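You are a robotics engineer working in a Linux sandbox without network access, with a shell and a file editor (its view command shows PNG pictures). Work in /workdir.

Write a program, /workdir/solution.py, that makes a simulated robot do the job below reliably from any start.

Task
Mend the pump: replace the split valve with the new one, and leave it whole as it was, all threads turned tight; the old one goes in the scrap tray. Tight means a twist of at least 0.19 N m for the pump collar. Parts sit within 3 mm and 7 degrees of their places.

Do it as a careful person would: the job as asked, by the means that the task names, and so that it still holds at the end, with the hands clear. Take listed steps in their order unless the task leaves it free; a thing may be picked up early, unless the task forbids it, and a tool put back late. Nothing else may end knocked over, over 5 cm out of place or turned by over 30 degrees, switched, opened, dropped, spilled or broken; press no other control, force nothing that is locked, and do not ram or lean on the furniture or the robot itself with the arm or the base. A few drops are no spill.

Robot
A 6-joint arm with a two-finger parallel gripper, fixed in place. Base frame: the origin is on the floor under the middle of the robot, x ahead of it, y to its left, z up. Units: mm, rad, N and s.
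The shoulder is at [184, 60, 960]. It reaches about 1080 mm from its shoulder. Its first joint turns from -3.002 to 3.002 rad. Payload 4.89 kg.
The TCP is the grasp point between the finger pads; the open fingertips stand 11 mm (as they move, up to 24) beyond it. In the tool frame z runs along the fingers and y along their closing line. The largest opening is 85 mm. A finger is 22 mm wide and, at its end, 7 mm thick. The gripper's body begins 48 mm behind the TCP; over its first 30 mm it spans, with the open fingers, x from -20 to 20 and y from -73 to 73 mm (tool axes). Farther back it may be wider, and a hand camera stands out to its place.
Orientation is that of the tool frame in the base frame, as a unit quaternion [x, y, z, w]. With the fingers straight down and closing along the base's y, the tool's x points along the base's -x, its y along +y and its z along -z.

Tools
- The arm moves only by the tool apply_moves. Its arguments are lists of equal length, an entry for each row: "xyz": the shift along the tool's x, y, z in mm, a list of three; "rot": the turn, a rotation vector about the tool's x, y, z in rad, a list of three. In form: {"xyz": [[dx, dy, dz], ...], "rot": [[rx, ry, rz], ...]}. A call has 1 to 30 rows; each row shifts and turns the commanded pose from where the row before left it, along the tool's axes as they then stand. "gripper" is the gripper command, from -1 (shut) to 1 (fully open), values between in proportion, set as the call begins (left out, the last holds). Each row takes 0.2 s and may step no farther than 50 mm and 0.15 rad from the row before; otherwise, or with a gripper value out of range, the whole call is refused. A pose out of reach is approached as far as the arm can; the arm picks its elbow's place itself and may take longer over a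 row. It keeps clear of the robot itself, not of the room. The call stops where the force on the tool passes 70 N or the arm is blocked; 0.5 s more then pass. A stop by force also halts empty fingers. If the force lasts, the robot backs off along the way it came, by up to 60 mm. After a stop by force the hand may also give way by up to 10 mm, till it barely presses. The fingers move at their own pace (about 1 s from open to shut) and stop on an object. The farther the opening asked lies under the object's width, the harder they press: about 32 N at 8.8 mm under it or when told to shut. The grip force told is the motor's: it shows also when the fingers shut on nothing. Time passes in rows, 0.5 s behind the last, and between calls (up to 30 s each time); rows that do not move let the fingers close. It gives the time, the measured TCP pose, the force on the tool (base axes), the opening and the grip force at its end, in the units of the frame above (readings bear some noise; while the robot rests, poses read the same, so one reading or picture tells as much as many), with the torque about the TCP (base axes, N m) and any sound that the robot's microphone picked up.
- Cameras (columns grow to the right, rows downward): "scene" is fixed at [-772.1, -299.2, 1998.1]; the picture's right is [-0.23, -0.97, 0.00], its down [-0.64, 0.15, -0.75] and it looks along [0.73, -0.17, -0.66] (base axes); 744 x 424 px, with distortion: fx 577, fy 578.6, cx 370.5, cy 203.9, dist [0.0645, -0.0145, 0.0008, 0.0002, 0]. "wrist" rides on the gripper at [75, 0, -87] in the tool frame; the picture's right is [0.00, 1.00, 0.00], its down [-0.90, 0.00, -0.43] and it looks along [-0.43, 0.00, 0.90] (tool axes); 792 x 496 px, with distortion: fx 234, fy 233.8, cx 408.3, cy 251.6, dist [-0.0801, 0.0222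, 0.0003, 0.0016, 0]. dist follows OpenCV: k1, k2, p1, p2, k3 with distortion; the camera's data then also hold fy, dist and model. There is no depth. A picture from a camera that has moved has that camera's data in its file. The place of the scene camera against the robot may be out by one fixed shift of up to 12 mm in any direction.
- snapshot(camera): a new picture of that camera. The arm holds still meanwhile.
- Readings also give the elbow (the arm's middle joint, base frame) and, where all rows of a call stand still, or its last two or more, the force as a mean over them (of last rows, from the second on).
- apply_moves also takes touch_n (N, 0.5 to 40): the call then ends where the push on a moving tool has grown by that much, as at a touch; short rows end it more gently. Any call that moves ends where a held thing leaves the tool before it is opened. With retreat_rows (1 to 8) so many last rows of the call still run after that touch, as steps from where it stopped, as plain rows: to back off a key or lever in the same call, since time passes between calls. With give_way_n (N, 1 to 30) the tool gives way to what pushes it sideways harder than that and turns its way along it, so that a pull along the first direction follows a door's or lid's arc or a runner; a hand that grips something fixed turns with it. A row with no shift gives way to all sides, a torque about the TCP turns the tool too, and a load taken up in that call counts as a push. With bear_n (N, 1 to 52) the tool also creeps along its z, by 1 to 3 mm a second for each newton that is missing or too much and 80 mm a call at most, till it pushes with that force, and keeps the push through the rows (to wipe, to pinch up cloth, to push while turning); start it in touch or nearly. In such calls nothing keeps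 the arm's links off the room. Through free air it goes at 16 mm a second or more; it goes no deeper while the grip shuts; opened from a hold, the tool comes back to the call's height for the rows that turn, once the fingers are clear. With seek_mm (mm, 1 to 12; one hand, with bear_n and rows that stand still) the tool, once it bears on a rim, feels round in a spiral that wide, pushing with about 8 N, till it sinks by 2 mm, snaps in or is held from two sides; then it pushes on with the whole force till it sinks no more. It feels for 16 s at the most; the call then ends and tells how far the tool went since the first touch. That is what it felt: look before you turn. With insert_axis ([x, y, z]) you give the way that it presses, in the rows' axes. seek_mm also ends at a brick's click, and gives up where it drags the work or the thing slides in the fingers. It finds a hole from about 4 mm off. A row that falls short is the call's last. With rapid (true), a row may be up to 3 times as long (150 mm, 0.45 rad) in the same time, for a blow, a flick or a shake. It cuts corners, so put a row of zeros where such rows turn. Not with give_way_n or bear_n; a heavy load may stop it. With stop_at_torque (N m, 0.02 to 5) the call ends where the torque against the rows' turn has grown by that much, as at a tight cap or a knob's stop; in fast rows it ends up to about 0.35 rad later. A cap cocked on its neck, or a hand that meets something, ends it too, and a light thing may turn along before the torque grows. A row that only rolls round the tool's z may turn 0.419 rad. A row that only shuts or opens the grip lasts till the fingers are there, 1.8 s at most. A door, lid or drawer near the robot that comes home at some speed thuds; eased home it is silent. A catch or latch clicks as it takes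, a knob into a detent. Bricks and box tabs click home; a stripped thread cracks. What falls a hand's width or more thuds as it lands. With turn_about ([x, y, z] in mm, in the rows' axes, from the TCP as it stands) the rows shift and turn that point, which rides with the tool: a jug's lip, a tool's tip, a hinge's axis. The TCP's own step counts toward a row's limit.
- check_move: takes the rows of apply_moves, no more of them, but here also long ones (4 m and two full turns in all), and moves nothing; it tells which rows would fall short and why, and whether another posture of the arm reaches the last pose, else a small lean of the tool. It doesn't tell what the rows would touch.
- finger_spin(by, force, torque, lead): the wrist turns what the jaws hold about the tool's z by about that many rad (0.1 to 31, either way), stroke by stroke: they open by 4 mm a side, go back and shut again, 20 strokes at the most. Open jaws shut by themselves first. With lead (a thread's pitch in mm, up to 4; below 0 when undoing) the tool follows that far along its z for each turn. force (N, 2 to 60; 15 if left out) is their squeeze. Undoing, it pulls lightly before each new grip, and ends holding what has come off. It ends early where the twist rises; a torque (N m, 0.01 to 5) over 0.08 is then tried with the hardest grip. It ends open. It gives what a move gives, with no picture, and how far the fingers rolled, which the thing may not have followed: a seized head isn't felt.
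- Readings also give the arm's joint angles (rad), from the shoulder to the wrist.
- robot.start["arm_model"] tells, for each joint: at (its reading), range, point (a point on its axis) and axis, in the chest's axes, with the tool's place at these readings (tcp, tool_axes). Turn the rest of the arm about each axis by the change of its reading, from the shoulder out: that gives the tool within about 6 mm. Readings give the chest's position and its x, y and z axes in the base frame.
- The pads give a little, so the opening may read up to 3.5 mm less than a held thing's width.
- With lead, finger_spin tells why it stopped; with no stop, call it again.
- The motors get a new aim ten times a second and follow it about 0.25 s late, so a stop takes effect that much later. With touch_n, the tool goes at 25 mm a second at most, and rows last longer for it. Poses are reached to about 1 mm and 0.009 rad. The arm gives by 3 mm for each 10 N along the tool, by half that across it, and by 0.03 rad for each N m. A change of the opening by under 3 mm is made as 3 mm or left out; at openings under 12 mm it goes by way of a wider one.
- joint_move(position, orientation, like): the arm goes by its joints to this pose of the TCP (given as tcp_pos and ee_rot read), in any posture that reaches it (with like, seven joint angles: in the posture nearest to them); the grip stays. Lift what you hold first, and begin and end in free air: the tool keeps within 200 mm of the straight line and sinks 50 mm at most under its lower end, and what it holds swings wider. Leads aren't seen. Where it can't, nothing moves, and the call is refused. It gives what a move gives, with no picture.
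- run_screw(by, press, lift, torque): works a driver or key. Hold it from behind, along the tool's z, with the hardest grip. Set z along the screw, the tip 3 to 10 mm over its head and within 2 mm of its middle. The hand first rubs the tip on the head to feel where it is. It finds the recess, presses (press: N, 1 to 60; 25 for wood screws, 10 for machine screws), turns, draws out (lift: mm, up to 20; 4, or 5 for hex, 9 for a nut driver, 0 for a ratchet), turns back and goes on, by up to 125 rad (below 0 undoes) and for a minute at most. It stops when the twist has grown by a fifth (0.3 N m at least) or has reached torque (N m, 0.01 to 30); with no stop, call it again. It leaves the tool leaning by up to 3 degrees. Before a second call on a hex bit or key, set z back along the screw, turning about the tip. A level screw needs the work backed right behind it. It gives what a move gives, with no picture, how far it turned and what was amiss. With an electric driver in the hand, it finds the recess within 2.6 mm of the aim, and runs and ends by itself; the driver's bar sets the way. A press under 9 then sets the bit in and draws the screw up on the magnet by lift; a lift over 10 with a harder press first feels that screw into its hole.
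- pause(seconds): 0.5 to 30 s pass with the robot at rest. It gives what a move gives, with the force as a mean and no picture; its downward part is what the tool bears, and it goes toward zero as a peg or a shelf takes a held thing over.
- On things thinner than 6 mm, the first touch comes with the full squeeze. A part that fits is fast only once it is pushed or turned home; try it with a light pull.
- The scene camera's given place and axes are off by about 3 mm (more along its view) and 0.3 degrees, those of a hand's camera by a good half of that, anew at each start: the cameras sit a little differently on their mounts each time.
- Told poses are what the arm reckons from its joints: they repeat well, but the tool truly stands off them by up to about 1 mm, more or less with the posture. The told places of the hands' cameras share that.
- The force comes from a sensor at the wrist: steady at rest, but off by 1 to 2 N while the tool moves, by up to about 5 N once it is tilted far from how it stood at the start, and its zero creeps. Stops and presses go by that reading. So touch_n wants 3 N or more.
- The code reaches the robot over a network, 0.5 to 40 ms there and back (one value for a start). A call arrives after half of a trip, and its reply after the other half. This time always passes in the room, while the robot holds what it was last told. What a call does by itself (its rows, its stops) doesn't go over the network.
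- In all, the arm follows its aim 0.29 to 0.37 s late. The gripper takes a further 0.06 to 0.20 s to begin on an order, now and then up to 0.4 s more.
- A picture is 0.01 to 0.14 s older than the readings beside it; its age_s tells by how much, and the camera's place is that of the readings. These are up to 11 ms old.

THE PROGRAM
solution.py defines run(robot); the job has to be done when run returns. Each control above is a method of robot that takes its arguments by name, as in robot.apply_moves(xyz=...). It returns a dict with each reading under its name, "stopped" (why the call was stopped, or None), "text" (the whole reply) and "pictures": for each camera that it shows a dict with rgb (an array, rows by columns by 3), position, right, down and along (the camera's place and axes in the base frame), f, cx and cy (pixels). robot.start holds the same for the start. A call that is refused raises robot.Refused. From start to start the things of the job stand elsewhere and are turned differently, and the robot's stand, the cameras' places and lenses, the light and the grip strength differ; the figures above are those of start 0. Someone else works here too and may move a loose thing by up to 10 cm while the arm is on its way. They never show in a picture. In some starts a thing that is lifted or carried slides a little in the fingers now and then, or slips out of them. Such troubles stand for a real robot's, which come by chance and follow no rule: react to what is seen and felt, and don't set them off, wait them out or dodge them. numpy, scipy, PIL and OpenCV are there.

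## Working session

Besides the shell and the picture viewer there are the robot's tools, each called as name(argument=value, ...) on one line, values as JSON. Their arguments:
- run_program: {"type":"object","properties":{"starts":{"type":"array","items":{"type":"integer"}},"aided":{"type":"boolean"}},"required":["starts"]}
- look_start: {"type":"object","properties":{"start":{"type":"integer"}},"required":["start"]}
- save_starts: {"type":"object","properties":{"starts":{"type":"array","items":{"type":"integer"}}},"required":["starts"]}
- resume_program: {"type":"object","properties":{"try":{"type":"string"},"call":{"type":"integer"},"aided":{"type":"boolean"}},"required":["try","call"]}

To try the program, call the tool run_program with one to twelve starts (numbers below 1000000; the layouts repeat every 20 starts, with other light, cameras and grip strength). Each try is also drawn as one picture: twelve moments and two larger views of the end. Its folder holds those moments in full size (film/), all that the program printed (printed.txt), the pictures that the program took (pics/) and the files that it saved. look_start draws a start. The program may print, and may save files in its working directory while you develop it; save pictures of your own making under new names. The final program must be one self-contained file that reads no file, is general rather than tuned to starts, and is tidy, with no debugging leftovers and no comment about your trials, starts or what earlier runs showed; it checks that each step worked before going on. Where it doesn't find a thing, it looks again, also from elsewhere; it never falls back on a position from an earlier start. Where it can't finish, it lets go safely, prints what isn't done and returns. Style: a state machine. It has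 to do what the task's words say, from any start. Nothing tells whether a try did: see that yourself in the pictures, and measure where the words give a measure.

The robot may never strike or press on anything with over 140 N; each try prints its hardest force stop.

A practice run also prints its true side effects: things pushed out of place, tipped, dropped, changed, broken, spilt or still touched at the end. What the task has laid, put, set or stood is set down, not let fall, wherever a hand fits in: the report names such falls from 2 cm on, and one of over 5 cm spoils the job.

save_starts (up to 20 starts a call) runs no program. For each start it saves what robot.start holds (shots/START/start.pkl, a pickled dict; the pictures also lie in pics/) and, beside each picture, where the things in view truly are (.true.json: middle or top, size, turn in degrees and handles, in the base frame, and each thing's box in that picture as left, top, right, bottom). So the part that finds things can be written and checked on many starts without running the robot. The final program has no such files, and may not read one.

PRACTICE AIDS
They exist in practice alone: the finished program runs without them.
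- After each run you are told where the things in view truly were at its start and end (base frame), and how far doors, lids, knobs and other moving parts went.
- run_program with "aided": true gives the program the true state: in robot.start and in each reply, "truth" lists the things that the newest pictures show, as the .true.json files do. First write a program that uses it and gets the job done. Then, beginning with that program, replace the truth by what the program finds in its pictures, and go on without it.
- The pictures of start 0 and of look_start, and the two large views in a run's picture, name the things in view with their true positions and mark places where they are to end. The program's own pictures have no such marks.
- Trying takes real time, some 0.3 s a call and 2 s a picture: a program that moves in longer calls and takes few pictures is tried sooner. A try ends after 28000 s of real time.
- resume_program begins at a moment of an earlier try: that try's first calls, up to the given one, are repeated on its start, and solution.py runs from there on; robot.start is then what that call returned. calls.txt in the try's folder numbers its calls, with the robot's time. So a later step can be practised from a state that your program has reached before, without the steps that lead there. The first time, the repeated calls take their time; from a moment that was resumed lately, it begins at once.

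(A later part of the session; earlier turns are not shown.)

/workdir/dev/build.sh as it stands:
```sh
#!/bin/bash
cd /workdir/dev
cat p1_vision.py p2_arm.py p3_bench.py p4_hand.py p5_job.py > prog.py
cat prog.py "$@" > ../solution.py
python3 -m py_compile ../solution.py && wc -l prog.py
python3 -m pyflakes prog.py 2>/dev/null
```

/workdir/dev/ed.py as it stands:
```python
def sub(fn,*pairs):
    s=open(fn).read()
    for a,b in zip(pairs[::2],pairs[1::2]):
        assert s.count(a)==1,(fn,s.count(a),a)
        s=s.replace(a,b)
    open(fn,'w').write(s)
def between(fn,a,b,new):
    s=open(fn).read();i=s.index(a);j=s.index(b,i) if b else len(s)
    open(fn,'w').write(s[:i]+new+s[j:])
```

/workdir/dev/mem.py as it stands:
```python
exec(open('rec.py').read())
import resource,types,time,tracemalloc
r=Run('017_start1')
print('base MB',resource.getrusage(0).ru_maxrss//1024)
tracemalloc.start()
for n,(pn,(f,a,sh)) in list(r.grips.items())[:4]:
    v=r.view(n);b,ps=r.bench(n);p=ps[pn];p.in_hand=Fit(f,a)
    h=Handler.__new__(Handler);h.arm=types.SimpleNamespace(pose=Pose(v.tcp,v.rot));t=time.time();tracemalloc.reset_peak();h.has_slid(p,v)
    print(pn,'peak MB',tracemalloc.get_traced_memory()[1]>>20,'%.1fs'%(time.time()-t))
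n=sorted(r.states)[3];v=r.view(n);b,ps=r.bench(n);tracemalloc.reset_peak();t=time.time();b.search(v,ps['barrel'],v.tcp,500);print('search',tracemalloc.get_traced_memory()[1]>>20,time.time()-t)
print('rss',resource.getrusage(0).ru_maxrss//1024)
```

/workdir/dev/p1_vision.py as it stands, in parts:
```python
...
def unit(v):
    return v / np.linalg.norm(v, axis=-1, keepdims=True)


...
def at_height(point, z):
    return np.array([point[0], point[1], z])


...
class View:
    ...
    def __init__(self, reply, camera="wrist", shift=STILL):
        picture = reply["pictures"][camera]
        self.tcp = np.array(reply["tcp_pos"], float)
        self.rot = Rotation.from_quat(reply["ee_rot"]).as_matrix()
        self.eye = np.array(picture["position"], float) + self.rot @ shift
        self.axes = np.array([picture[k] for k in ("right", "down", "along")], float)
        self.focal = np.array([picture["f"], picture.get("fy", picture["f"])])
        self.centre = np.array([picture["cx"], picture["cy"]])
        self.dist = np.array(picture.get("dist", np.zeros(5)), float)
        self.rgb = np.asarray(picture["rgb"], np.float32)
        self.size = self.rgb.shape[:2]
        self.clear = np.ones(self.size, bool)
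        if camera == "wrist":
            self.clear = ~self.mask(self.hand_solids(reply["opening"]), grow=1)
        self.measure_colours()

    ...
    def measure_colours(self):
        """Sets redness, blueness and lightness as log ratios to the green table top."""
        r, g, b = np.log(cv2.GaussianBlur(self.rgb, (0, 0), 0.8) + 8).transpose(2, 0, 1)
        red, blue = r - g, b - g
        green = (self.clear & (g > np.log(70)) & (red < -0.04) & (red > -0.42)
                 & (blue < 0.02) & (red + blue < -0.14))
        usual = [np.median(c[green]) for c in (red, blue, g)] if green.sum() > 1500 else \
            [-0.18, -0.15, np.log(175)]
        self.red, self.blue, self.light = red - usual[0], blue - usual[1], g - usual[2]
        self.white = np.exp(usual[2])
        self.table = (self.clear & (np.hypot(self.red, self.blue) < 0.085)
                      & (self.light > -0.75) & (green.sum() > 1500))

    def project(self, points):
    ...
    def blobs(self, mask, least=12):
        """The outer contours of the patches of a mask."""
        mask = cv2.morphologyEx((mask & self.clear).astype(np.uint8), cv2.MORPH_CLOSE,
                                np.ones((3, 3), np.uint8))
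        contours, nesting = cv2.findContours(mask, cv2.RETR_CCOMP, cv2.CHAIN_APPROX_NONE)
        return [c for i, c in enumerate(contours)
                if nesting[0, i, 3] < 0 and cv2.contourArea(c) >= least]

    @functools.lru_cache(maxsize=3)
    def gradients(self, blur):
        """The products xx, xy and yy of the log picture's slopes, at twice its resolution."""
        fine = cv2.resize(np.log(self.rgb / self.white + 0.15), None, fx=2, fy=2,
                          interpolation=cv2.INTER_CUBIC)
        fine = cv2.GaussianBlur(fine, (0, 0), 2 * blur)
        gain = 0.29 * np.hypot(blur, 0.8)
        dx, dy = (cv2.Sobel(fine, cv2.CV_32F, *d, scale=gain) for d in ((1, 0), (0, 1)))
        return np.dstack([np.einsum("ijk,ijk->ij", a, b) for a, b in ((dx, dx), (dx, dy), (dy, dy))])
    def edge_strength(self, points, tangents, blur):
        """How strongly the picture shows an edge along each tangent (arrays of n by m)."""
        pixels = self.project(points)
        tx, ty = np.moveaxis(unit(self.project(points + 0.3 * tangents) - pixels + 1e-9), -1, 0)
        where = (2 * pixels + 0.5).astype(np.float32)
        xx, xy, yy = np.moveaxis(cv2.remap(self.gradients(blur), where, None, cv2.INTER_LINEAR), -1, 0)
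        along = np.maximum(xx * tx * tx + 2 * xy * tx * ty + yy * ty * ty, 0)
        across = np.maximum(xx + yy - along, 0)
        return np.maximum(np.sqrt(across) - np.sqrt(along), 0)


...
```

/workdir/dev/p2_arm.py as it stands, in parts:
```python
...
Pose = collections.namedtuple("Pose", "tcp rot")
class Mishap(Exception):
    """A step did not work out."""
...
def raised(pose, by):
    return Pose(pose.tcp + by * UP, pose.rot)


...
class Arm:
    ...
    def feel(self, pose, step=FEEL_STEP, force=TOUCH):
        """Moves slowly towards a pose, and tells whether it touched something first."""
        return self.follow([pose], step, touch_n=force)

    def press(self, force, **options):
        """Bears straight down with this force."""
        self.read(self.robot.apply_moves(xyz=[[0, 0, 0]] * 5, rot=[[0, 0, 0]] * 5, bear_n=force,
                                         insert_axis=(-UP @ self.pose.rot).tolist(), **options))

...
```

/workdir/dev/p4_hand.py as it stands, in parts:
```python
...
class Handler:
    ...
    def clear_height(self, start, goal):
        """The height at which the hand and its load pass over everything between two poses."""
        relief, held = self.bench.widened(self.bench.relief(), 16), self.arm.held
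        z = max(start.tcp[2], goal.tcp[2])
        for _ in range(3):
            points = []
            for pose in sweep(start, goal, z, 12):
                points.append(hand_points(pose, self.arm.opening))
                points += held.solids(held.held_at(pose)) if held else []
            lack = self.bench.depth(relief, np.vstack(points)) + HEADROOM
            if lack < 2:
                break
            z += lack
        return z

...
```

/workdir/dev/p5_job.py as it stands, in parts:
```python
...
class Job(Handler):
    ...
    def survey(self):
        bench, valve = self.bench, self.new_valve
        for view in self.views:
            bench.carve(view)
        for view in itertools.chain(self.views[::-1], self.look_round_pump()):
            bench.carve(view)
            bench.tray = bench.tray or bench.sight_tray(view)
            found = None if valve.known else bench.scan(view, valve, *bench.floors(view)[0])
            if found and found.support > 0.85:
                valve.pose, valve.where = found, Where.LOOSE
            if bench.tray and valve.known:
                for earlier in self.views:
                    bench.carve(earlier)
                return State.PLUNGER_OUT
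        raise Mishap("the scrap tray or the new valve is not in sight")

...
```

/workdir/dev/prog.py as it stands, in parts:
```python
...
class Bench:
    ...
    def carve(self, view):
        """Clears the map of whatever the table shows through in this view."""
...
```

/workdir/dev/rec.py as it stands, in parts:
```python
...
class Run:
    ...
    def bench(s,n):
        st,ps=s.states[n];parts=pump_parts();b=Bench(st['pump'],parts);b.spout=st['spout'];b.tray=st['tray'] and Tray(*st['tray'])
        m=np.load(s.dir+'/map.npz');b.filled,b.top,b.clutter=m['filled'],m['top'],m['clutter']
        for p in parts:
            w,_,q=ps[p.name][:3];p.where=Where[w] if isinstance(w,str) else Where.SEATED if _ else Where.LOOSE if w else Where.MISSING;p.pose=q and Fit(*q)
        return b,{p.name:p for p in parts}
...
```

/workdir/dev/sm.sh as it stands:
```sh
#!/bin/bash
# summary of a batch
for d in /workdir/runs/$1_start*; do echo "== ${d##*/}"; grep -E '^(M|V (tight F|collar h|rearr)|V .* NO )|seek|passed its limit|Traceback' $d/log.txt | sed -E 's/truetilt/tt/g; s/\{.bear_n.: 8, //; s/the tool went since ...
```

```bash
cd /workdir; sed -n '/^ 92 /,/^ 102 /p' runs/017_start1/log.txt | cut -c1-220; echo; sed -n '/^ 115 /,/^ 122 /p' runs/017_start10/log.txt | cut -c1-200; echo; sed -n '/^ 53 /,/^S SCRAP/p' runs/017_start9/log.txt | grep -vE '^ [0-9]+ t[0-9]+ apply [0-9]+  ' | cut -c1-170
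```

```text
 92 t299 apply 6  (632.1 -471.6 895.0) j0.96 F(1 -0 0) Tz-0.01 op18.9 33.7
 93 t302 apply 11  (569.8 -594.8 894.7) j0.02 F(0 1 -0) Tz-0.01 op18.9 34.0
 94 t303 apply 3 {'touch_n': 6} (570.0 -594.7 888.4) j0.01 F(0 0 0) Tz0.00 op18.9 33.6
V grip @95 new valve was (-0.3 -0.0 39.7) d (0.0 0.0 0.0) dtilt (0.0) prior err(1.2 -0.9 -0.3) truetilt 0 now err(1.2 -0.9 -0.3) truetilt 0
 96 t306 apply 14 {'touch_n': 4.0} (570.6 -595.3 874.1) j0.01 F(1 -0 0) Tz-0.01 op18.9 33.9 stopped in row 7: touch
 97 t327 apply 5 {'bear_n': 8, 'seek_mm': 4} (571.1 -594.6 864.5) j0.09 F(5 -15 6) Tz-0.09 op18.9 34.3 the tool went since the first touch: [0.4, 0.4, 0.1]
 98 t329 apply 6 {'touch_n': 4.0} (571.1 -594.5 864.5) j0.08 F(0 0 1) Tz-0.01 op18.9 34.4 stopped in row 3: touch
 99 t330 apply 1 {'gripper': -0.22} (571.1 -594.5 864.5) j0.08 F(-0 1 -0) Tz-0.01 op33.6 0.1
 100 t332 apply 4  (571.4 -594.6 907.6) j0.08 F(1 1 -0) Tz-0.03 op33.6 0.0
V confirm @101 new valve OK (571.0 -594.8 823.2) ax(0.00 0.00 1.00) sc1.95 su1.00 col0.83 err(1.0 0.2 -1.8) truetilt 0 0.1s
S BARREL_ON
 102 t333 apply 2  (571.1 -594.7 909.3) j0.08 F(0 0 -1) Tz-0.02 op33.6 0.0

 115 t322 apply 3 {'touch_n': 6} (518.1 -493.0 888.5) j0.03 F(0 -0 1) Tz0.02 op18.8 36.7
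V grip @116 new valve was (4.5 0.0 40.0) d (0.0 0.0 0.0) dtilt (0.0) prior err(0.9 -2.1 -0.6) truetilt 0 now err(0.9 -2.1 -0.6) truetilt 0
 117 t325 apply 14 {'touch_n': 4.0} (518.4 -493.2 872.4) j0.03 F(1 -1 -0) Tz0.02 op18.8 36.0 stopped in row 8: touch
 118 t332 apply 5 {'bear_n': 8, 'seek_mm': 4} (518.6 -494.6 864.5) j0.01 F(0 -0 0) Tz0.00 op18.8 36.4 the tool went since the first touch: [0.6, -1.5, 0.1] stopped in row 5: it sank and bears again, o
 119 t333 apply 5 {'touch_n': 4.0} (518.5 -494.6 864.5) j0.01 F(-0 0 1) Tz0.01 op18.8 36.6 stopped in row 2: touch
 120 t334 apply 1 {'gripper': -0.22} (518.5 -494.6 864.5) j0.01 F(0 -0 0) Tz0.01 op32.5 0.0
 121 t335 apply 4  (518.8 -494.6 908.4) j0.01 F(0 -0 0) Tz0.01 op32.5 0.1
V confirm @122 new valve OK (519.3 -496.0 825.1) ax(0.00 0.00 1.00) sc1.86 su1.00 col0.81 err(-0.7 -0.0 0.1) truetilt 0 0.1s
S BARREL_ON
 123 t337 apply 8  (715.8 -387.4 909.8) j0.01 F(-0 -0 -0) Tz-0.01 op32.5 0.0
V confirm @124 barrel OK (714.3 -387.8 739.4) ax(0.00 0.00 1.00) sc1.66 su0.91 col0.80 err(-0.6 -0.8 -0.6) truetilt 0 0.1s
 125 t339 apply 1 {'gripper': 0.22} (715.9 -387.3 910.1) j0.01 F(0 -0 -0) Tz-0.01 op52.5 0.0
 126 t340 apply 3  (714.9 -388.0 910.2) j0.07 F(0 -0 -0) Tz-0.01 op52.5 0.0
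 127 t341 apply 3  (715.0 -387.7 849.0) j0.07 F(-0 -0 -0) Tz-0.02 op52.5 0.0
V confirm @128 barrel OK (714.7 -387.8 739.4) ax(0.00 0.00 1.00) sc1.98 su0.96 col0.66 err(-0.1 -0.8 -0.6) truetilt 0 0.1s
 129 t344 apply 12 {'touch_n': 6} (714.8 -387.8 797.1) j0.07 F(0 -0 0) Tz0.00 op52.5 0.1
V confirm @130 barrel OK (715.4 -387.9 739.4) ax(0.00 0.00 1.00) sc1.99 su0.96 col0.54 err(0.5 -0.9 -0.6) truetilt 0 0.2s
 131 t346 apply 2  (714.8 -387.8 797.2) j0.07 F(0 -0 0) Tz0.01 op52.5 0.1
 132 t347 apply 1 {'gripper': -1.0} (714.9 -387.8 797.2) j0.07 F(0 -0 1) Tz0.00 op28.8 37.0
 133 t348 apply 4 {'touch_n': 20} (714.9 -388.3 809.1) j0.07 F(0 -0 -2) Tz-0.04 op28.8 37.2
 134 t350 apply 7  (715.2 -388.4 935.4) j0.07 F(0 -0 -2) Tz-0.01 op28.8 36.8
 135 t354 apply 14  (519.5 -495.4 934.8) j0.03 F(0 -0 -2) Tz-0.01 op28.8 36.3
 136 t355 apply 3 {'touch_n': 6} (519.8 -495.6 928.1) j0.03 F(-0 -0 -1) Tz-0.01 op28.8 36.6
V grip @137 barrel was (-0.4 0.0 57.8) d (0.0 0.0 0.0) dtilt (0.0) prior err(0.0 -1.1 2.3) truetilt 0 now err(0.0 -1.1 2.3) truetilt 0
 138 t360 apply 17 {'touch_n': 4.0} (520.0 -495.7 896.9) j0.03 F(0 -0 -0) Tz0.00 op28.8 36.8 stopped in row 13: touch
 139 t361 apply 1 {'gripper': 0.22} (520.0 -495.7 896.9) j0.03 F(0 0 0) Tz0.00 op52.5 0.0
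 140 t363 apply 5  (519.7 -495.4 945.9) j0.03 F(0 -0 -0) Tz-0.03 op52.5 0.1
V confirm @141 barrel OK (519.7 -495.9 836.8) ax(0.00 0.00 1.00) sc1.40 su0.84 col0.78 err(-0.3 -0.9 -0.2) truetilt 0 0.2s
S COLLAR_ON
 142 t365 apply 8  (312.1 -418.7 945.9) j-0.00 F(0 -0 -0) Tz-0.02 op52.5 0.0
 143 t366 apply 2  (311.8 -418.0 909.2) j-0.00 F(0 -0 -0) Tz-0.02 op52.5 0.1
V confirm @144 collar OK (311.3 -417.4 739.4) ax(-0.00 -0.00 1.00) sc2.09 su0.97 col0.69 err(-0.7 0.6 -0.1) truetilt 0 0.1s
 145 t368 apply 1 {'gripper': 0.53} (311.9 -418.0 909.3) j0.00 F(0 -1 -0) Tz-0.01 op65.5 0.1
 146 t369 apply 3  (311.9 -418.0 909.3) j0.00 F(0 -0 0) Tz-0.01 op65.5 0.1
 147 t370 apply 4  (311.4 -417.4 800.6) j0.00 F(0 -0 0) Tz-0.02 op65.5 0.1
V confirm @148 collar OK (312.0 -418.7 739.4) ax(-0.00 -0.00 1.00) sc1.98 su0.94 col0.96 err(0.0 -0.7 -0.1) truetilt 0 0.2s
 149 t372 apply 2  (311.6 -418.5 800.8) j0.00 F(0 -0 -0) Tz0.00 op65.5 0.0
 150 t374 apply 8 {'touch_n': 6} (312.1 -418.5 767.5) j0.01 F(0 -0 0) Tz0.00 op65.5 0.1
V confirm @151 collar OK (311.9 -419.1 739.4) ax(-0.00 -0.00 1.00) sc1.77 su0.90 col0.98 err(-0.1 -1.1 -0.1) truetilt 0 0.2s
 152 t375 apply 2  (311.5 -418.7 767.8) j0.00 F(0 -0 0) Tz0.00 op65.5 0.0
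 153 t377 apply 1 {'gripper': -1.0} (311.5 -418.6 767.9) j0.00 F(-0 -0 0) Tz0.00 op52.0 35.9
 154 t378 apply 4 {'touch_n': 20} (311.2 -418.6 779.8) j0.00 F(-0 -0 -1) Tz-0.02 op52.0 36.5
 155 t381 apply 9  (311.7 -418.4 947.6) j0.01 F(0 -0 -1) Tz-0.01 op52.0 35.8
 156 t384 apply 14  (520.4 -494.6 947.1) j0.02 F(0 -0 -0) Tz-0.02 op52.0 35.4
 157 t385 apply 3 {'touch_n': 6} (519.5 -495.3 940.6) j0.02 F(0 -0 -1) Tz-0.01 op52.0 35.9
V grip @158 collar was (-0.6 0.0 28.5) d (0.0 0.0 0.0) dtilt (0.0) prior err(-0.2 -1.8 -0.4) truetilt 0 now err(-0.2 -1.8 -0.4) truetilt 0
 159 t394 apply 30 {'touch_n': 4.0} (519.7 -495.6 862.0) j0.02 F(1 -0 0) Tz0.00 op52.0 36.0 stopped in row 29: touch
 160 t396 apply 5 {'bear_n': 5} (519.7 -495.6 862.1) j0.02 F(1 -2 4) Tz0.01 op52.0 35.4
S TIGHTEN
 161 t462 finge 0 {'force': 30, 'by': 24, 'lead': 2.0, 'torque': 0.36} (519.5 -495.0 858.3) j2.64 F(0 -0 0) Tz-0.02 op64.8 0.0 fingers rolled: 18.326 strokes: 7
 162 t484 finge 0 {'force': 30, 'by': 24, 'lead': 2.0, 'torque': 0.36} (519.4 -494.0 858.9) j0.07 F(0 -0 -0) Tz-0.02 op64.8 0.0 fingers rolled: 0.332 strokes: 2 stopped: the twist at the wrist rose to
 163 t485 apply 3  (519.7 -496.5 859.0) j0.00 F(1 0 0) Tz-0.01 op64.8 0.1
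 164 t487 apply 1 {'gripper': -1.0} (520.1 -496.2 859.2) j0.00 F(0 -0 0) Tz-0.03 op52.0 36.3
 165 t488 apply 26 {'stop_at_torque': 0.3} (520.1 -496.2 859.2) j0.02 F(1 -0 0) Tz-0.19 op52.0 35.8 stopped in row 3: the torque grew by the amount asked; the commanded pose is now the measured one
 166 t490 apply 1 {'gripper': 0.53} (520.2 -496.2 859.4) j0.01 F(0 -0 0) Tz-0.03 op64.8 0.0
V tight True
 167 t491 apply 2  (520.0 -496.1 884.8) j0.00 F(-0 -0 0) Tz-0.03 op64.8 0.0
 168 t492 apply 1 {'gripper': -0.11} (520.0 -496.1 884.8) j0.00 F(0 -0 -0) Tz-0.02 op38.0 0.1
 169 t494 apply 13 {'touch_n': 4.0} (519.8 -496.0 869.5) j-0.00 F(0 -0 1) Tz0.00 op38.0 0.0 stopped in row 10: touch
V collar height 88.32
 170 t496 apply 3  (518.7 -495.9 939.1) j-0.01 F(0 -0 -0) Tz-0.03 op38.0 0.1
S PLUNGER_IN
 171 t497 apply 2  (518.7 -496.0 941.2) j-0.01 F(0 -0 0) Tz-0.02 op38.0 0.0
 172 t499 apply 8  (407.3 -679.4 941.0) j0.00 F(0 -0 -0) Tz-0.02 op38.0 0.1
 173 t500 apply 2  (408.9 -679.6 909.1) j0.00 F(0 -0 0) Tz-0.02 op38.0 0.0
V confirm @174 plunger OK (407.7 -679.1 739.4) ax(-0.00 -0.00 1.00) sc2.17 su0.94 col0.82 err(-0.3 -0.1 -0.6) truetilt 0 0.1s
 175 t502 apply 1 {'gripper': 0.25} (408.9 -679.5 909.2) j0.00 F(0 0 0) Tz-0.02 op52.8 0.0
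 176 t503 apply 3  (407.5 -678.9 909.5) j0.04 F(0 -0 0) Tz0.00 op52.8 0.1
 177 t504 apply 3  (407.5 -679.1 864.4) j0.04 F(0 -0 0) Tz0.00 op52.8 0.0
V confirm @178 plunger OK (407.8 -679.5 739.4) ax(-0.00 -0.00 1.00) sc2.08 su0.91 col0.79 err(-0.2 -0.6 -0.6) truetilt 0 0.1s
 179 t505 apply 2  (407.5 -679.0 864.4) j0.04 F(0 -0 0) Tz0.00 op52.8 0.1
 180 t508 apply 10 {'touch_n': 6} (407.8 -679.6 820.6) j0.04 F(0 -0 0) Tz-0.01 op52.8 0.0
V confirm @181 plunger OK (408.0 -679.7 739.4) ax(-0.00 -0.00 1.00) sc2.08 su0.94 col0.75 err(-0.1 -0.8 -0.6) truetilt 0 0.1s
 182 t509 apply 1 {'gripper': -1.0} (407.8 -679.7 821.0) j0.04 F(0 -0 1) Tz-0.02 op39.5 36.3
 183 t510 apply 4 {'touch_n': 20} (407.7 -679.9 833.0) j0.04 F(0 -0 -1) Tz-0.02 op39.5 37.0
 184 t513 apply 9  (407.5 -679.3 1000.6) j0.04 F(0 -0 -1) Tz-0.02 op39.5 36.8
 185 t516 apply 14  (518.7 -495.9 1000.0) j0.02 F(-0 -0 -1) Tz0.00 op39.5 36.6
 186 t518 apply 3 {'touch_n': 6} (518.6 -495.7 994.5) j0.02 F(0 -0 -0) Tz-0.02 op39.5 36.8
V grip @187 plunger was (0.1 0.0 81.6) d (0.0 0.0 0.0) dtilt (0.0) prior err(-0.5 -0.9 -0.1) truetilt 0 now err(-0.5 -0.9 -0.1) truetilt 0
 188 t522 apply 20 {'touch_n': 4.0} (519.0 -496.1 952.0) j0.02 F(-0 -0 1) Tz-0.02 op39.5 36.8 stopped in row 17: touch
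 189 t524 apply 1 {'gripper': 0.25} (519.0 -496.2 952.0) j0.02 F(-0 -0 0) Tz-0.01 op53.5 0.1
 190 t525 apply 4  (518.6 -495.6 995.8) j0.02 F(0 -0 -0) Tz-0.02 op53.5 0.0
V confirm @191 plunger OK (519.2 -496.0 870.2) ax(0.00 0.00 1.00) sc2.45 su1.00 col0.94 err(0.2 -1.0 -0.8) truetilt 0 0.1s
S CHECK
 192 t528 apply 10  (258.3 -576.5 995.4) j-0.00 F(0 0 -0) Tz-0.02 op53.5 0.0
 193 t529 apply 4  (258.4 -576.0 908.9) j-0.00 F(0 -0 0) Tz-0.02 op53.5 0.3
V tray (258.7 -576.5 739.4) [260.0, -579.0, 744.0]
V confirm @194 split valve OK (258.7 -577.4 743.4) ax(-0.00 0.00 1.00) sc1.95 su1.00 col0.90 err(-0.3 -0.3 -0.6) truetilt 0 0.1s
 195 t531 apply 4  (258.6 -575.6 1025.0) j-0.00 F(0 -0 -0) Tz-0.03 op53.5 0.1
 196 t533 apply 10  (519.8 -495.6 1025.5) j-0.00 F(-0 -1 0) Tz-0.01 op53.5 0.1

 53 t218 apply 1 {'gripper': -1.0} (520.1 -545.9 896.0) j-0.01 F(1 -0 0) Tz0.01 op29.9 31.8
 54 t220 apply 8 {'touch_n': 20} (520.0 -545.8 930.1) j-0.01 F(1 -0 -2) Tz-0.01 op29.9 31.6
 57 t226 apply 1 {'gripper': 0.22} (380.5 -657.2 946.6) j-0.04 F(1 -0 0) Tz0.02 op52.7 0.0
M BARREL_OFF @57 the barrel slipped out of the fingers
 58 t229 apply 10 {'touch_n': 15} (380.6 -657.0 989.7) j-0.04 F(1 -0 -1) Tz0.00 op52.7 0.1
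S BARREL_OFF
V search @61 barrel OK (495.9 -738.6 759.8) ax(-0.64 0.76 -0.07) sc1.26 su0.68 col0.83 err(37.2 -12.3 0.5) truetilt 94 1.7s
V search @64 barrel OK (419.7 -728.2 759.8) ax(0.73 0.68 -0.07) sc1.15 su0.72 col0.75 err(5.0 -4.5 0.5) truetilt 94 1.6s
V rearrange (Grasp(across=array([-0.68088522,  0.73239014,  0.        ]), tilt=0.1, bite=12), 'lying') 2.1s
V confirm @68 barrel OK (413.5 -723.6 759.8) ax(0.77 0.64 -0.07) sc1.54 su0.87 col0.76 err(0.1 -1.3 0.5) truetilt 94 0.3s
 70 t254 apply 13 {'touch_n': 6} (444.0 -698.9 768.5) j-1.90 F(1 -0 0) Tz0.01 op52.7 0.1
V confirm @71 barrel OK (413.7 -723.3 759.8) ax(0.77 0.63 -0.07) sc1.41 su0.79 col0.79 err(0.4 -1.0 0.5) truetilt 94 0.3s
 72 t257 apply 1 {'gripper': -1.0} (444.1 -698.9 768.6) j-1.90 F(1 -0 -0) Tz0.00 op28.9 31.5
 73 t258 apply 4 {'touch_n': 20} (444.0 -698.7 780.2) j-1.90 F(1 0 -2) Tz0.00 op28.9 32.0
 77 t269 apply 4 {'touch_n': 6} (115.0 -536.0 793.4) j0.10 F(1 0 -1) Tz0.05 op28.9 32.1
V grip @78 barrel was (37.9 0.0 12.5) d (0.0 0.0 0.0) dtilt (0.0) prior err(-0.2 -0.2 0.2) truetilt 94 now err(-0.2 -0.2 0.2) truetilt 94
 79 t275 apply 17 {'touch_n': 4.0} (114.9 -537.1 768.5) j0.11 F(1 0 0) Tz0.03 op28.9 31.4 stopped in row 12: touch
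 80 t277 apply 1 {'gripper': 0.22} (114.9 -537.0 768.5) j0.11 F(1 -0 0) Tz0.02 op52.4 0.2
V confirm @82 barrel OK (127.7 -500.6 759.8) ax(-0.27 -0.96 -0.07) sc1.17 su0.80 col0.70 err(0.1 -0.3 0.4) truetilt 94 0.4s
V confirm @85 barrel OK (127.5 -500.1 759.8) ax(-0.27 -0.96 -0.07) sc1.20 su0.74 col0.71 err(-0.0 0.1 0.4) truetilt 94 0.2s
V rearrange (Grasp(across=array([ 0.96357851, -0.26742562,  0.        ]), tilt=0.96, bite=np.float64(9.545048185889978)), 'upright') 1.5s
V confirm @88 barrel OK (127.2 -501.9 759.8) ax(-0.26 -0.96 -0.07) sc1.51 su0.81 col0.78 err(-0.2 -1.7 0.4) truetilt 94 0.3s
 90 t294 apply 14 {'touch_n': 6} (114.3 -549.9 765.3) j0.05 F(2 -2 3) Tz0.23 op52.4 0.0
V confirm @91 barrel OK (127.8 -500.8 759.8) ax(-0.27 -0.96 -0.07) sc1.43 su0.71 col0.92 err(0.1 -0.5 0.4) truetilt 94 0.3s
 93 t297 apply 1 {'gripper': -1.0} (114.1 -549.0 765.4) j0.05 F(2 -2 3) Tz0.23 op29.2 31.5
 94 t299 apply 4 {'touch_n': 20} (114.3 -548.7 777.2) j0.05 F(2 -2 1) Tz0.19 op29.2 32.0
V grip @97 barrel was (24.1 -0.0 44.3) d (2.3 0.0 -1.5) dtilt (-2.6) prior err(0.7 0.5 0.6) truetilt 1 now err(1.5 0.7 0.3) truetilt 1
 99 t313 apply 18 {'touch_n': 4.0} (126.0 -527.0 790.2) j1.45 F(-1 -0 -0) Tz-0.01 op29.2 31.6 stopped in row 13: touch
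 100 t314 apply 1 {'gripper': 0.22} (126.0 -527.0 790.2) j1.45 F(-1 0 -0) Tz0.00 op52.0 0.1
V confirm @102 barrel OK (117.4 -529.8 740.1) ax(0.00 0.00 1.00) sc1.84 su0.96 col0.40 err(3.4 0.2 0.1) truetilt 0 0.2s
V confirm @105 barrel OK (115.0 -529.2 740.1) ax(0.00 0.00 1.00) sc1.78 su0.94 col0.69 err(1.0 0.8 0.1) truetilt 0 0.2s
V confirm @108 barrel OK (114.9 -530.0 740.1) ax(0.00 0.00 1.00) sc1.80 su0.96 col0.69 err(0.9 0.0 0.1) truetilt 0 0.1s
 110 t331 apply 12 {'touch_n': 6} (115.1 -530.8 797.8) j-0.15 F(1 -0 -0) Tz0.02 op52.0 0.0
V confirm @111 barrel OK (115.0 -530.8 740.1) ax(0.00 0.00 1.00) sc1.77 su0.95 col0.59 err(1.0 -0.7 0.1) truetilt 0 0.1s
 113 t334 apply 1 {'gripper': -1.0} (115.1 -531.8 797.8) j-0.14 F(1 -0 0) Tz0.04 op29.9 32.2
 114 t336 apply 4 {'touch_n': 20} (115.3 -531.8 810.0) j-0.14 F(1 -0 -2) Tz0.02 op29.9 31.8
V grip @117 barrel was (-4.7 -0.0 57.5) d (0.0 0.0 0.0) dtilt (0.0) prior err(-0.7 -1.1 0.3) truetilt 0 now err(-0.7 -1.1 0.3) truetilt 0
 118 t344 apply 18 {'touch_n': 4.0} (116.0 -530.5 797.9) j0.10 F(1 -0 0) Tz0.03 op29.9 32.2 stopped in row 13: touch
 119 t346 apply 1 {'gripper': 0.22} (116.1 -530.5 797.9) j0.10 F(1 -0 -0) Tz0.03 op52.4 0.1
V confirm @121 barrel OK (117.3 -529.0 740.1) ax(0.00 0.00 1.00) sc1.76 su0.94 col0.69 err(0.3 0.0 0.1) truetilt 0 0.1s
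S SCRAP_VALVE
```

```bash
cd /workdir/dev; cat > e9.py <<'E'
from ed import *
between('p1_vision.py','    @functools.lru_cache(maxsize=3)','        along = np.maximum(xx','''    @functools.lru_cache(maxsize=2)
    def gradients(self, blur, zoom):
        """The products xx, xy and yy of the slopes of the enlarged log picture."""
        gain = 0.145 * zoom * np.hypot(blur, 0.8)
        products = 0
        for channel in cv2.split(np.log(self.rgb / self.white + 0.15, dtype=np.float32)):
            fine = cv2.resize(channel, None, fx=zoom, fy=zoom, interpolation=cv2.INTER_CUBIC)
            fine = cv2.GaussianBlur(fine, (0, 0), zoom * blur)
            dx, dy = (cv2.Sobel(fine, cv2.CV_32F, *d, scale=gain) for d in ((1, 0), (0, 1)))
            products += cv2.merge([dx * dx, dx * dy, dy * dy])
        return products

    def edge_strength(self, points, tangents, blur):
        """How strongly the picture shows an edge along each tangent (arrays of n by m)."""
        pixels = self.project(points)
        tx, ty = np.moveaxis(unit(self.project(points + 0.3 * tangents) - pixels + 1e-9), -1, 0)
        zoom = 2 if blur < 1.5 else 1
        where = (zoom * (pixels + 0.5) - 0.5).astype(np.float32)
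        products = cv2.remap(self.gradients(blur, zoom), where, None, cv2.INTER_LINEAR)
        xx, xy, yy = np.moveaxis(products, -1, 0)
''')
sub('p1_vision.py','''        self.rgb = np.asarray(picture["rgb"], np.float32)
''','''        self.rgb = np.asarray(picture["rgb"])
''','''        r, g, b = np.log(cv2.GaussianBlur(self.rgb, (0, 0), 0.8) + 8).transpose(2, 0, 1)
''','''        r, g, b = np.log(cv2.GaussianBlur(np.float32(self.rgb), (0, 0), 0.8) + 8).transpose(2, 0, 1)
''')
sub('p4_hand.py','''        for _ in range(3):
            arm.feel(raised(pose, -12), step=3)
            if arm.pose.tcp[2] < pose.tcp[2] + 4:
                return pose
            arm.press(8, seek_mm=4)
            pose = Pose(at_height(arm.pose.tcp, pose.tcp[2]), pose.rot)
        raise Mishap(f"the {part.name} does not go home")
''','''        for coaxing in (None, {}, {"seek_mm": 3}, {"seek_mm": 5}):
            if coaxing is not None:
                arm.press(8, **coaxing)
                pose = Pose(at_height(arm.pose.tcp, pose.tcp[2]), pose.rot)
            arm.feel(raised(pose, -12), step=3)
            if arm.pose.tcp[2] < pose.tcp[2] + 3:
                return pose
        raise Mishap(f"the {part.name} does not go home")
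''')
sub('p2_arm.py','xyz=[[0, 0, 0]] * 5, rot=[[0, 0, 0]] * 5, bear_n','xyz=[[0, 0, 0]] * 8, rot=[[0, 0, 0]] * 8, bear_n')
sub('p5_job.py','''                    bench.carve(earlier)
''','''                    bench.carve(earlier)
                self.views.clear()
''')
E
python3 e9.py; ./build.sh harness.py; python3 mem.py; python3 gt.py '017_start9' '016_start12' 016_start3; python3 -c "import numpy,cv2;print(numpy.__version__,cv2.__version__)"
```

```text
1525 prog.py
base MB 88
plunger peak MB 95 0.8s
collar peak MB 122 1.2s
barrel peak MB 121 1.1s
split valve peak MB 117 0.4s
search 103 5.510028123855591
rss 225
/017_start9 26 plunger False mv 1.0 su 0.91 prior [ 0.7 -1.1 -3.5] now [ 0.6 -0.5 -2.8] tilt 0 0
/017_start9 97 barrel True mv 2.8 su 0.83 prior [0.7 0.5 0.6] now [1.5 0.7 0.3] tilt 1 3
016_start12 117 split valve True mv 3.6 su 0.80 prior [ 1.5  0.7 -0.9] now [ 1.7  0.8 -3.1] tilt 13 10
/016_start3 145 barrel True mv 18.5 su 0.71 prior [-12.6  -4.6   1.8] now [ 2.6 -0.6 -6.1] tilt 4 2
plunger 6 mv [0.5 0.7 0.7 0.8 1. ] su [0.78 0.88 0.89]
collar 6 mv [0.2 0.3 0.3 1.3 1.3] su [0.83 0.84 0.85]
barrel 9 mv [ 1.1  1.7  1.9  2.8 18.5] su [0.71 0.78 0.8 ]
split valve 3 mv [0.8 1.4 3.6] su [0.8  0.8  0.88]
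new valve 3 mv [0.4 0.8 0.9] su [0.94 0.95 0.95]
2.3.5 4.12.0
```

```bash
cd /workdir/dev; sed -i 's/if arm.pose.tcp\[2\] < pose.tcp\[2\] + 3:/if arm.pose.tcp[2] < pose.tcp[2] + 4:/' p4_hand.py; ./build.sh harness.py; (while true; do echo $(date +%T) $(free -m | awk '/Mem/{print $3}') $(pgrep -c python); sleep 20; done > /tmp/mem.log 2>&1 &)
```

```text
1525 prog.py
```

run_program(starts=[0,5,6,7,11,14,15,16], aided=true)

```text
start 0: the program ran to its end; ended at 474 s after 175 calls; force stops 0; side effects: none; picture: runs/018_start0/film.png
truly, at the start (base frame, mm): new valve middle [757.0, -648.0, 757.0], turned -104.0 degrees; pump barrel middle [520.0, -645.0, 869.0], turned 180.0 degrees; pump plunger middle [520.0, -645.0, 904.0], turned 180.0 degrees; pump collar middle [520.0, -645.0, 838.0], turned 180.0 degrees; plunger top middle [520.0, -645.0, 939.0], turned 180.0 degrees; spump scrap top [203.0, -638.0, 744.0], turned -164.0 degrees
truly, at the end (base frame, mm): pump barrel middle [520.0, -646.0, 869.0], turned 180.0 degrees; pump plunger middle [520.0, -645.0, 904.0], turned -180.0 degrees; pump collar middle [520.0, -645.0, 838.0], turned -162.0 degrees; plunger top middle [520.0, -645.0, 939.0], turned -180.0 degrees; split valve middle [202.0, -635.0, 761.0], turned 150.0 degrees; spump scrap top [203.0, -638.0, 744.0], turned -164.0 degrees; plunger rest middle [790.0, -715.0, 754.0], turned 180.0 degrees; scrap tray middle [203.0, -638.0, 755.0], turned -164.0 degrees
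The pump is mended and the split valve is in the scrap tray.
calls 175 clock 473.5

start 5: the program ran to its end; ended at 507 s after 181 calls; force stops 0; side effects: none; picture: runs/018_start5/film.png
truly, at the start (base frame, mm): new valve middle [624.0, -404.0, 757.0], turned 139.0 degrees; pump barrel middle [620.0, -595.0, 869.0], turned 180.0 degrees; pump plunger middle [620.0, -595.0, 904.0], turned 180.0 degrees; pump collar middle [620.0, -595.0, 838.0], turned 180.0 degrees; plunger top middle [620.0, -595.0, 939.0], turned 180.0 degrees; spump scrap top [390.0, -798.0, 744.0], turned 179.0 degrees
truly, at the end (base frame, mm): pump barrel middle [620.0, -595.0, 869.0], turned -180.0 degrees; pump plunger middle [620.0, -595.0, 904.0], turned 180.0 degrees; pump collar middle [620.0, -595.0, 838.0], turned 165.0 degrees; plunger top middle [620.0, -595.0, 939.0], turned 180.0 degrees; split valve middle [389.0, -795.0, 761.0], turned 165.0 degrees; spump scrap top [390.0, -798.0, 744.0], turned 179.0 degrees; plunger rest middle [890.0, -665.0, 754.0], turned -180.0 degrees; sauce pump leaflet middle [827.0, -883.0, 873.0], turned 160.0 degrees; scrap tray middle [390.0, -798.0, 755.0], turned 179.0 degrees
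The pump is mended and the split valve is in the scrap tray.
calls 181 clock 507.0

start 6: the program ran to its end; ended at 509 s after 182 calls; force stops 0; side effects: none; picture: runs/018_start6/film.png
truly, at the start (base frame, mm): new valve middle [549.0, 546.0, 757.0], turned -101.0 degrees; pump barrel middle [545.0, 370.0, 869.0], turned -90.0 degrees; pump plunger middle [545.0, 370.0, 904.0], turned -90.0 degrees; pump collar middle [545.0, 370.0, 838.0], turned -90.0 degrees; plunger top middle [545.0, 370.0, 939.0], turned -90.0 degrees; spump scrap top [650.0, 30.0, 744.0], turned -59.0 degrees; scrap tray middle [650.0, 30.0, 755.0], turned -59.0 degrees
truly, at the end (base frame, mm): pump barrel middle [545.0, 370.0, 869.0], turned -83.0 degrees; pump plunger middle [545.0, 370.0, 904.0], turned -90.0 degrees; pump collar middle [545.0, 370.0, 838.0], turned -79.0 degrees; plunger top middle [545.0, 370.0, 939.0], turned -90.0 degrees; split valve middle [647.0, 31.0, 761.0], turned -135.0 degrees; spump scrap top [650.0, 30.0, 744.0], turned -59.0 degrees; plunger rest middle [615.0, 640.0, 754.0], turned -90.0 degrees
The pump is mended and the split valve is in the scrap tray.
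calls 182 clock 509.0

start 7: the program ran to its end; ended at 500 s after 179 calls; force stops 0; side effects: none; picture: runs/018_start7/film.png
truly, at the start (base frame, mm): new valve middle [743.0, -543.0, 757.0], turned 129.0 degrees; pump barrel middle [570.0, -545.0, 869.0], turned 180.0 degrees; pump plunger middle [570.0, -545.0, 904.0], turned 180.0 degrees; pump collar middle [570.0, -545.0, 838.0], turned 180.0 degrees; plunger top middle [570.0, -545.0, 939.0], turned 180.0 degrees; spump scrap top [339.0, -684.0, 744.0], turned 175.0 degrees
truly, at the end (base frame, mm): pump barrel middle [569.0, -545.0, 869.0], turned 179.0 degrees; pump plunger middle [569.0, -546.0, 904.0], turned -179.0 degrees; pump collar middle [570.0, -545.0, 838.0], turned 179.0 degrees; plunger top middle [569.0, -546.0, 939.0], turned -179.0 degrees; split valve middle [338.0, -685.0, 761.0], turned 150.0 degrees; spump scrap top [339.0, -684.0, 744.0], turned 175.0 degrees; scrap tray middle [339.0, -684.0, 755.0], turned 175.0 degrees; plunger rest middle [840.0, -615.0, 754.0], turned 180.0 degrees
The pump is mended and the split valve is in the scrap tray.
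calls 179 clock 499.6

start 11: the program ran to its end; ended at 494 s after 182 calls; force stops 0; side effects: none; picture: runs/018_start11/film.png
truly, at the start (base frame, mm): new valve middle [682.0, -320.0, 757.0], turned 165.0 degrees; pump barrel middle [470.0, -495.0, 869.0], turned 180.0 degrees; pump plunger middle [470.0, -495.0, 904.0], turned 180.0 degrees; pump collar middle [470.0, -495.0, 838.0], turned 180.0 degrees; plunger top middle [470.0, -495.0, 939.0], turned 180.0 degrees; spump scrap top [240.0, -672.0, 744.0], turned 154.0 degrees
truly, at the end (base frame, mm): pump barrel middle [470.0, -495.0, 869.0], turned 179.0 degrees; pump plunger middle [470.0, -495.0, 904.0], turned 180.0 degrees; pump collar middle [470.0, -495.0, 838.0], turned -178.0 degrees; plunger top middle [470.0, -495.0, 939.0], turned 180.0 degrees; split valve middle [240.0, -670.0, 761.0], turned 135.0 degrees; spump scrap top [240.0, -672.0, 744.0], turned 154.0 degrees; plunger rest middle [740.0, -565.0, 754.0], turned 180.0 degrees; scrap tray middle [240.0, -672.0, 755.0], turned 154.0 degrees; sauce pump leaflet middle [674.0, -786.0, 873.0], turned 166.0 degrees
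The pump is mended and the split valve is in the scrap tray.
calls 182 clock 494.4

start 14: the program ran to its end; ended at 488 s after 176 calls; force stops 0; side effects: none; picture: runs/018_start14/film.png
truly, at the start (base frame, mm): new valve middle [535.0, 475.0, 757.0], turned 179.0 degrees; pump barrel middle [645.0, 570.0, 869.0], turned -90.0 degrees; pump plunger middle [645.0, 570.0, 904.0], turned -90.0 degrees; pump collar middle [645.0, 570.0, 838.0], turned -90.0 degrees; plunger top middle [645.0, 570.0, 939.0], turned -90.0 degrees; spump scrap top [756.0, 317.0, 744.0], turned -53.0 degrees
truly, at the end (base frame, mm): pump barrel middle [645.0, 571.0, 869.0], turned -90.0 degrees; pump plunger middle [645.0, 571.0, 904.0], turned -90.0 degrees; pump collar middle [645.0, 570.0, 838.0], turned -94.0 degrees; plunger top middle [645.0, 571.0, 939.0], turned -90.0 degrees; split valve middle [756.0, 317.0, 761.0], turned -90.0 degrees; spump scrap top [756.0, 317.0, 744.0], turned -53.0 degrees; plunger rest middle [715.0, 840.0, 754.0], turned -90.0 degrees; scrap tray middle [756.0, 317.0, 755.0], turned -53.0 degrees
The pump is mended and the split valve is in the scrap tray.
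calls 176 clock 488.4

start 15: the program ran to its end; ended at 482 s after 178 calls; force stops 0; side effects: none; picture: runs/018_start15/film.png
truly, at the start (base frame, mm): new valve middle [661.0, -323.0, 757.0], turned -137.0 degrees; pump barrel middle [520.0, -495.0, 869.0], turned 180.0 degrees; pump plunger middle [520.0, -495.0, 904.0], turned 180.0 degrees; pump collar middle [520.0, -495.0, 838.0], turned 180.0 degrees; plunger top middle [520.0, -495.0, 939.0], turned 180.0 degrees; spump scrap top [262.0, -500.0, 744.0], turned 141.0 degrees; scrap tray middle [262.0, -500.0, 755.0], turned 141.0 degrees
truly, at the end (base frame, mm): pump barrel middle [521.0, -495.0, 869.0], turned 179.0 degrees; pump plunger middle [520.0, -495.0, 904.0], turned -180.0 degrees; pump collar middle [520.0, -495.0, 838.0], turned -180.0 degrees; plunger top middle [520.0, -495.0, 939.0], turned -180.0 degrees; split valve middle [261.0, -497.0, 761.0], turned 150.0 degrees; spump scrap top [262.0, -500.0, 744.0], turned 141.0 degrees; scrap tray middle [262.0, -500.0, 755.0], turned 141.0 degrees; plunger rest middle [790.0, -565.0, 754.0], turned 180.0 degrees; sauce pump leaflet middle [719.0, -771.0, 873.0], turned -169.0 degrees
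The pump is mended and the split valve is in the scrap tray.
calls 178 clock 482.1

start 16: the program ran to its end; ended at 684 s after 282 calls; force stops 0; side effects: none; picture: runs/018_start16/film.png
truly, at the start (base frame, mm): new valve middle [619.0, -438.0, 757.0], turned 65.0 degrees; pump barrel middle [520.0, -545.0, 869.0], turned 180.0 degrees; pump plunger middle [520.0, -545.0, 904.0], turned 180.0 degrees; pump collar middle [520.0, -545.0, 838.0], turned 180.0 degrees; plunger top middle [520.0, -545.0, 939.0], turned 180.0 degrees; spump scrap top [338.0, -577.0, 744.0], turned -164.0 degrees
truly, at the end (base frame, mm): pump barrel middle [520.0, -545.0, 869.0], turned -174.0 degrees; pump plunger middle [520.0, -545.0, 904.0], turned -179.0 degrees; pump collar middle [520.0, -545.0, 838.0], turned -171.0 degrees; plunger top middle [520.0, -545.0, 939.0], turned -179.0 degrees; split valve middle [338.0, -575.0, 761.0], turned 165.0 degrees; spump scrap top [338.0, -577.0, 744.0], turned -164.0 degrees; scrap tray middle [338.0, -577.0, 755.0], turned -164.0 degrees; plunger rest middle [790.0, -615.0, 754.0], turned 180.0 degrees; sauce pump leaflet middle [747.0, -798.0, 873.0], turned 168.0 degrees
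Trying to put the barrel back: the barrel is not where it was.
Trying to put the barrel back: the barrel is not in sight.
Trying to put the barrel back: the barrel is not in sight.
The pump is mended and the split valve is in the scrap tray.
calls 282 clock 684.5
```

```bash
cd /workdir; sort -k2 -n /tmp/mem.log | tail -2; pkill -f 'sleep 20'; dev/sm.sh 018 | grep -v 'collar height 88' | head -30; sed -n '/^S BARREL_ON/,/^S COLLAR_ON/p' runs/018_start16/log.txt | grep -E '^[VMS]' | cut -c1-160 | head -40
```

```text
22:23:15 1843 17
22:22:15 1900 17
== 018_start0
== 018_start11
== 018_start14
== 018_start15
== 018_start16
V confirm @122 barrel NO None col0.00  0.1s
M BARREL_ON @122 the barrel is not where it was
V search @128 barrel NO (521.6 -581.5 843.8) ax(0.96 -0.28 -0.07) sc0.85 su0.44 col0.73 err(33.3 -46.4 -27.5) tt 0 1.4s
V search @134 barrel NO None col0.00  0.1s
V search @140 barrel NO (520.9 -538.1 843.8) ax(-0.88 -0.47 -0.07) sc0.68 su0.42 col1.00 err(-26.2 -9.2 -27.5) tt 0 1.4s
V search @147 barrel NO (934.7 -790.8 758.8) ax(0.08 0.99 -0.07) sc0.78 su0.56 col0.88 err(418.3 -215.0 -112.5) tt 0 0.7s
V search @153 barrel NO (598.1 -906.4 758.8) ax(-0.54 -0.84 -0.07) sc0.46 su0.33 col0.31 err(61.7 -389.1 -112.5) tt 0 0.8s
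V search @159 barrel NO (573.5 -484.8 843.8) ax(-0.80 -0.60 -0.07) sc0.65 su0.49 col1.00 err(28.9 40.1 -27.5) tt 0 1.2s
V search @162 barrel NO (407.6 -1000.7 758.8) ax(0.94 -0.33 -0.07) sc1.30 su0.65 col1.00 err(-81.3 -467.4 -112.5) tt 0 3.6s
M BARREL_ON @162 the barrel is not in sight
V search @165 barrel NO (365.9 -516.6 762.8) ax(0.37 -0.92 -0.07) sc1.26 su0.71 col0.01 err(-141.1 -2.1 -108.5) tt 0 4.6s
V search @171 barrel NO None col0.00  0.1s
V search @177 barrel NO (521.2 -537.6 843.8) ax(-0.89 -0.45 -0.07) sc0.66 su0.39 col1.00 err(-26.3 -8.1 -27.5) tt 0 1.3s
V search @184 barrel NO (936.3 -787.3 758.8) ax(-0.10 0.99 -0.07) sc0.78 su0.53 col0.86 err(414.2 -211.6 -112.5) tt 0 0.9s
V search @190 barrel NO None col0.00  0.1s
V search @196 barrel NO (579.3 -491.2 843.8) ax(-0.87 -0.49 -0.07) sc0.61 su0.48 col0.99 err(32.5 37.1 -27.5) tt 0 1.4s
V search @199 barrel NO (415.7 -979.3 758.8) ax(0.91 -0.41 -0.07) sc1.32 su0.66 col1.00 err(-74.2 -448.6 -112.5) tt 0 3.7s
M BARREL_ON @199 the barrel is not in sight
V search @205 barrel NO (515.3 -602.3 843.8) ax(0.91 -0.41 -0.07) sc1.03 su0.50 col0.62 err(25.5 -71.2 -27.5) tt 0 1.7s
== 018_start5
 142 t354 apply 8 'seek_mm': 3} (620.2 -594.3 861.4) j0.07 F(0 -0 1) Tz0.02 op50.5 29.3 : [0.0, -0.2, -9.4] stopped in row 8: it s
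== 018_start6
== 018_start7
S BARREL_ON
V confirm @105 barrel OK (343.2 -400.4 739.1) ax(-0.00 0.00 1.00) sc1.48 su0.91 col0.76 err(-0.8 1.6 -0.9) truetilt 0 0.1s
V confirm @109 barrel OK (343.6 -400.6 739.1) ax(-0.00 0.00 1.00) sc1.66 su0.92 col0.69 err(-0.5 1.4 -0.9) truetilt 0 0.1s
V confirm @111 barrel OK (344.1 -401.5 739.1) ax(-0.00 0.00 1.00) sc1.66 su0.89 col0.55 err(0.1 0.6 -0.9) truetilt 0 0.1s
V grip @118 barrel was (-0.2 0.0 57.9) d (0.0 0.0 0.0) dtilt (0.0) prior err(0.8 0.8 0.1) truetilt 0 now err(0.8 0.8 0.1) truetilt 0
V confirm @122 barrel NO None col0.00  0.1s
M BARREL_ON @122 the barrel is not where it was
S BARREL_ON
V search @126 barrel OK (508.9 -612.3 843.8) ax(0.59 0.80 -0.07) sc1.09 su0.62 col0.73 err(8.9 -42.6 -27.5) truetilt 0 4.2s
V search @128 barrel NO (521.6 -581.5 843.8) ax(0.96 -0.28 -0.07) sc0.85 su0.44 col0.73 err(33.3 -46.4 -27.5) truetilt 0 1.4s
V search @131 barrel OK (520.2 -544.3 834.2) ax(0.00 0.00 1.00) sc1.46 su0.83 col1.00 err(1.2 -0.3 -2.8) truetilt 0 0.1s
V search @134 barrel NO None col0.00  0.1s
V search @137 barrel OK (518.2 -542.8 836.7) ax(0.00 0.00 1.00) sc1.24 su0.74 col0.88 err(-0.8 1.2 -0.3) truetilt 0 0.1s
V search @140 barrel NO (520.9 -538.1 843.8) ax(-0.88 -0.47 -0.07) sc0.68 su0.42 col1.00 err(-26.2 -9.2 -27.5) truetilt 0 1.4s
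V search @143 barrel OK (898.4 -790.3 758.8) ax(0.27 0.96 -0.07) sc1.64 su0.86 col0.93 err(387.9 -215.6 -112.5) truetilt 0 2.5s
V search @147 barrel NO (934.7 -790.8 758.8) ax(0.08 0.99 -0.07) sc0.78 su0.56 col0.88 err(418.3 -215.0 -112.5) truetilt 0 0.7s
V search @150 barrel OK (513.0 -945.5 758.8) ax(1.00 -0.07 -0.07) sc1.56 su0.77 col0.96 err(25.9 -403.6 -112.5) truetilt 0 2.2s
V search @153 barrel NO (598.1 -906.4 758.8) ax(-0.54 -0.84 -0.07) sc0.46 su0.33 col0.31 err(61.7 -389.1 -112.5) truetilt 0 0.8s
V search @156 barrel OK (580.6 -517.1 843.8) ax(-0.93 -0.37 -0.07) sc1.85 su0.82 col0.97 err(31.9 15.2 -27.5) truetilt 0 4.7s
V search @159 barrel NO (573.5 -484.8 843.8) ax(-0.80 -0.60 -0.07) sc0.65 su0.49 col1.00 err(28.9 40.1 -27.5) truetilt 0 1.2s
V search @162 barrel NO (407.6 -1000.7 758.8) ax(0.94 -0.33 -0.07) sc1.30 su0.65 col1.00 err(-81.3 -467.4 -112.5) truetilt 0 3.6s
M BARREL_ON @162 the barrel is not in sight
S BARREL_ON
V search @165 barrel NO (365.9 -516.6 762.8) ax(0.37 -0.92 -0.07) sc1.26 su0.71 col0.01 err(-141.1 -2.1 -108.5) truetilt 0 4.6s
V search @168 barrel OK (520.5 -544.3 834.0) ax(0.00 0.00 1.00) sc1.50 su0.86 col1.00 err(1.5 -0.3 -3.0) truetilt 0 0.1s
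V search @171 barrel NO None col0.00  0.1s
V search @174 barrel OK (517.9 -543.5 836.6) ax(0.00 0.00 1.00) sc1.35 su0.78 col0.87 err(-1.1 0.5 -0.4) truetilt 0 0.1s
V search @177 barrel NO (521.2 -537.6 843.8) ax(-0.89 -0.45 -0.07) sc0.66 su0.39 col1.00 err(-26.3 -8.1 -27.5) truetilt 0 1.3s
V search @180 barrel OK (900.0 -790.6 758.8) ax(0.27 0.96 -0.07) sc1.67 su0.86 col0.95 err(389.7 -215.9 -112.5) truetilt 0 2.6s
V search @184 barrel NO (936.3 -787.3 758.8) ax(-0.10 0.99 -0.07) sc0.78 su0.53 col0.86 err(414.2 -211.6 -112.5) truetilt 0 0.9s
V search @187 barrel OK (519.9 -544.1 833.9) ax(0.00 0.00 1.00) sc1.26 su0.77 col0.87 err(0.9 -0.1 -3.1) truetilt 0 0.1s
V search @190 barrel NO None col0.00  0.1s
V search @193 barrel OK (581.1 -517.1 843.8) ax(-0.93 -0.36 -0.07) sc1.78 su0.77 col0.98 err(32.4 15.4 -27.5) truetilt 0 5.2s
V search @196 barrel NO (579.3 -491.2 843.8) ax(-0.87 -0.49 -0.07) sc0.61 su0.48 col0.99 err(32.5 37.1 -27.5) truetilt 0 1.4s
V search @199 barrel NO (415.7 -979.3 758.8) ax(0.91 -0.41 -0.07) sc1.32 su0.66 col1.00 err(-74.2 -448.6 -112.5) truetilt 0 3.7s
M BARREL_ON @199 the barrel is not in sight
S BARREL_ON
V search @202 barrel OK (527.0 -612.3 843.8) ax(0.91 0.40 -0.07) sc1.12 su0.63 col0.72 err(37.3 -55.5 -27.5) truetilt 0 4.0s
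V search @205 barrel NO (515.3 -602.3 843.8) ax(0.91 -0.41 -0.07) sc1.03 su0.50 col0.62 err(25.5 -71.2 -27.5) truetilt 0 1.7s
V search @208 barrel OK (520.3 -544.3 834.2) ax(0.00 0.00 1.00) sc1.49 su0.83 col1.00 err(1.3 -0.3 -2.8) truetilt 0 0.1s
```

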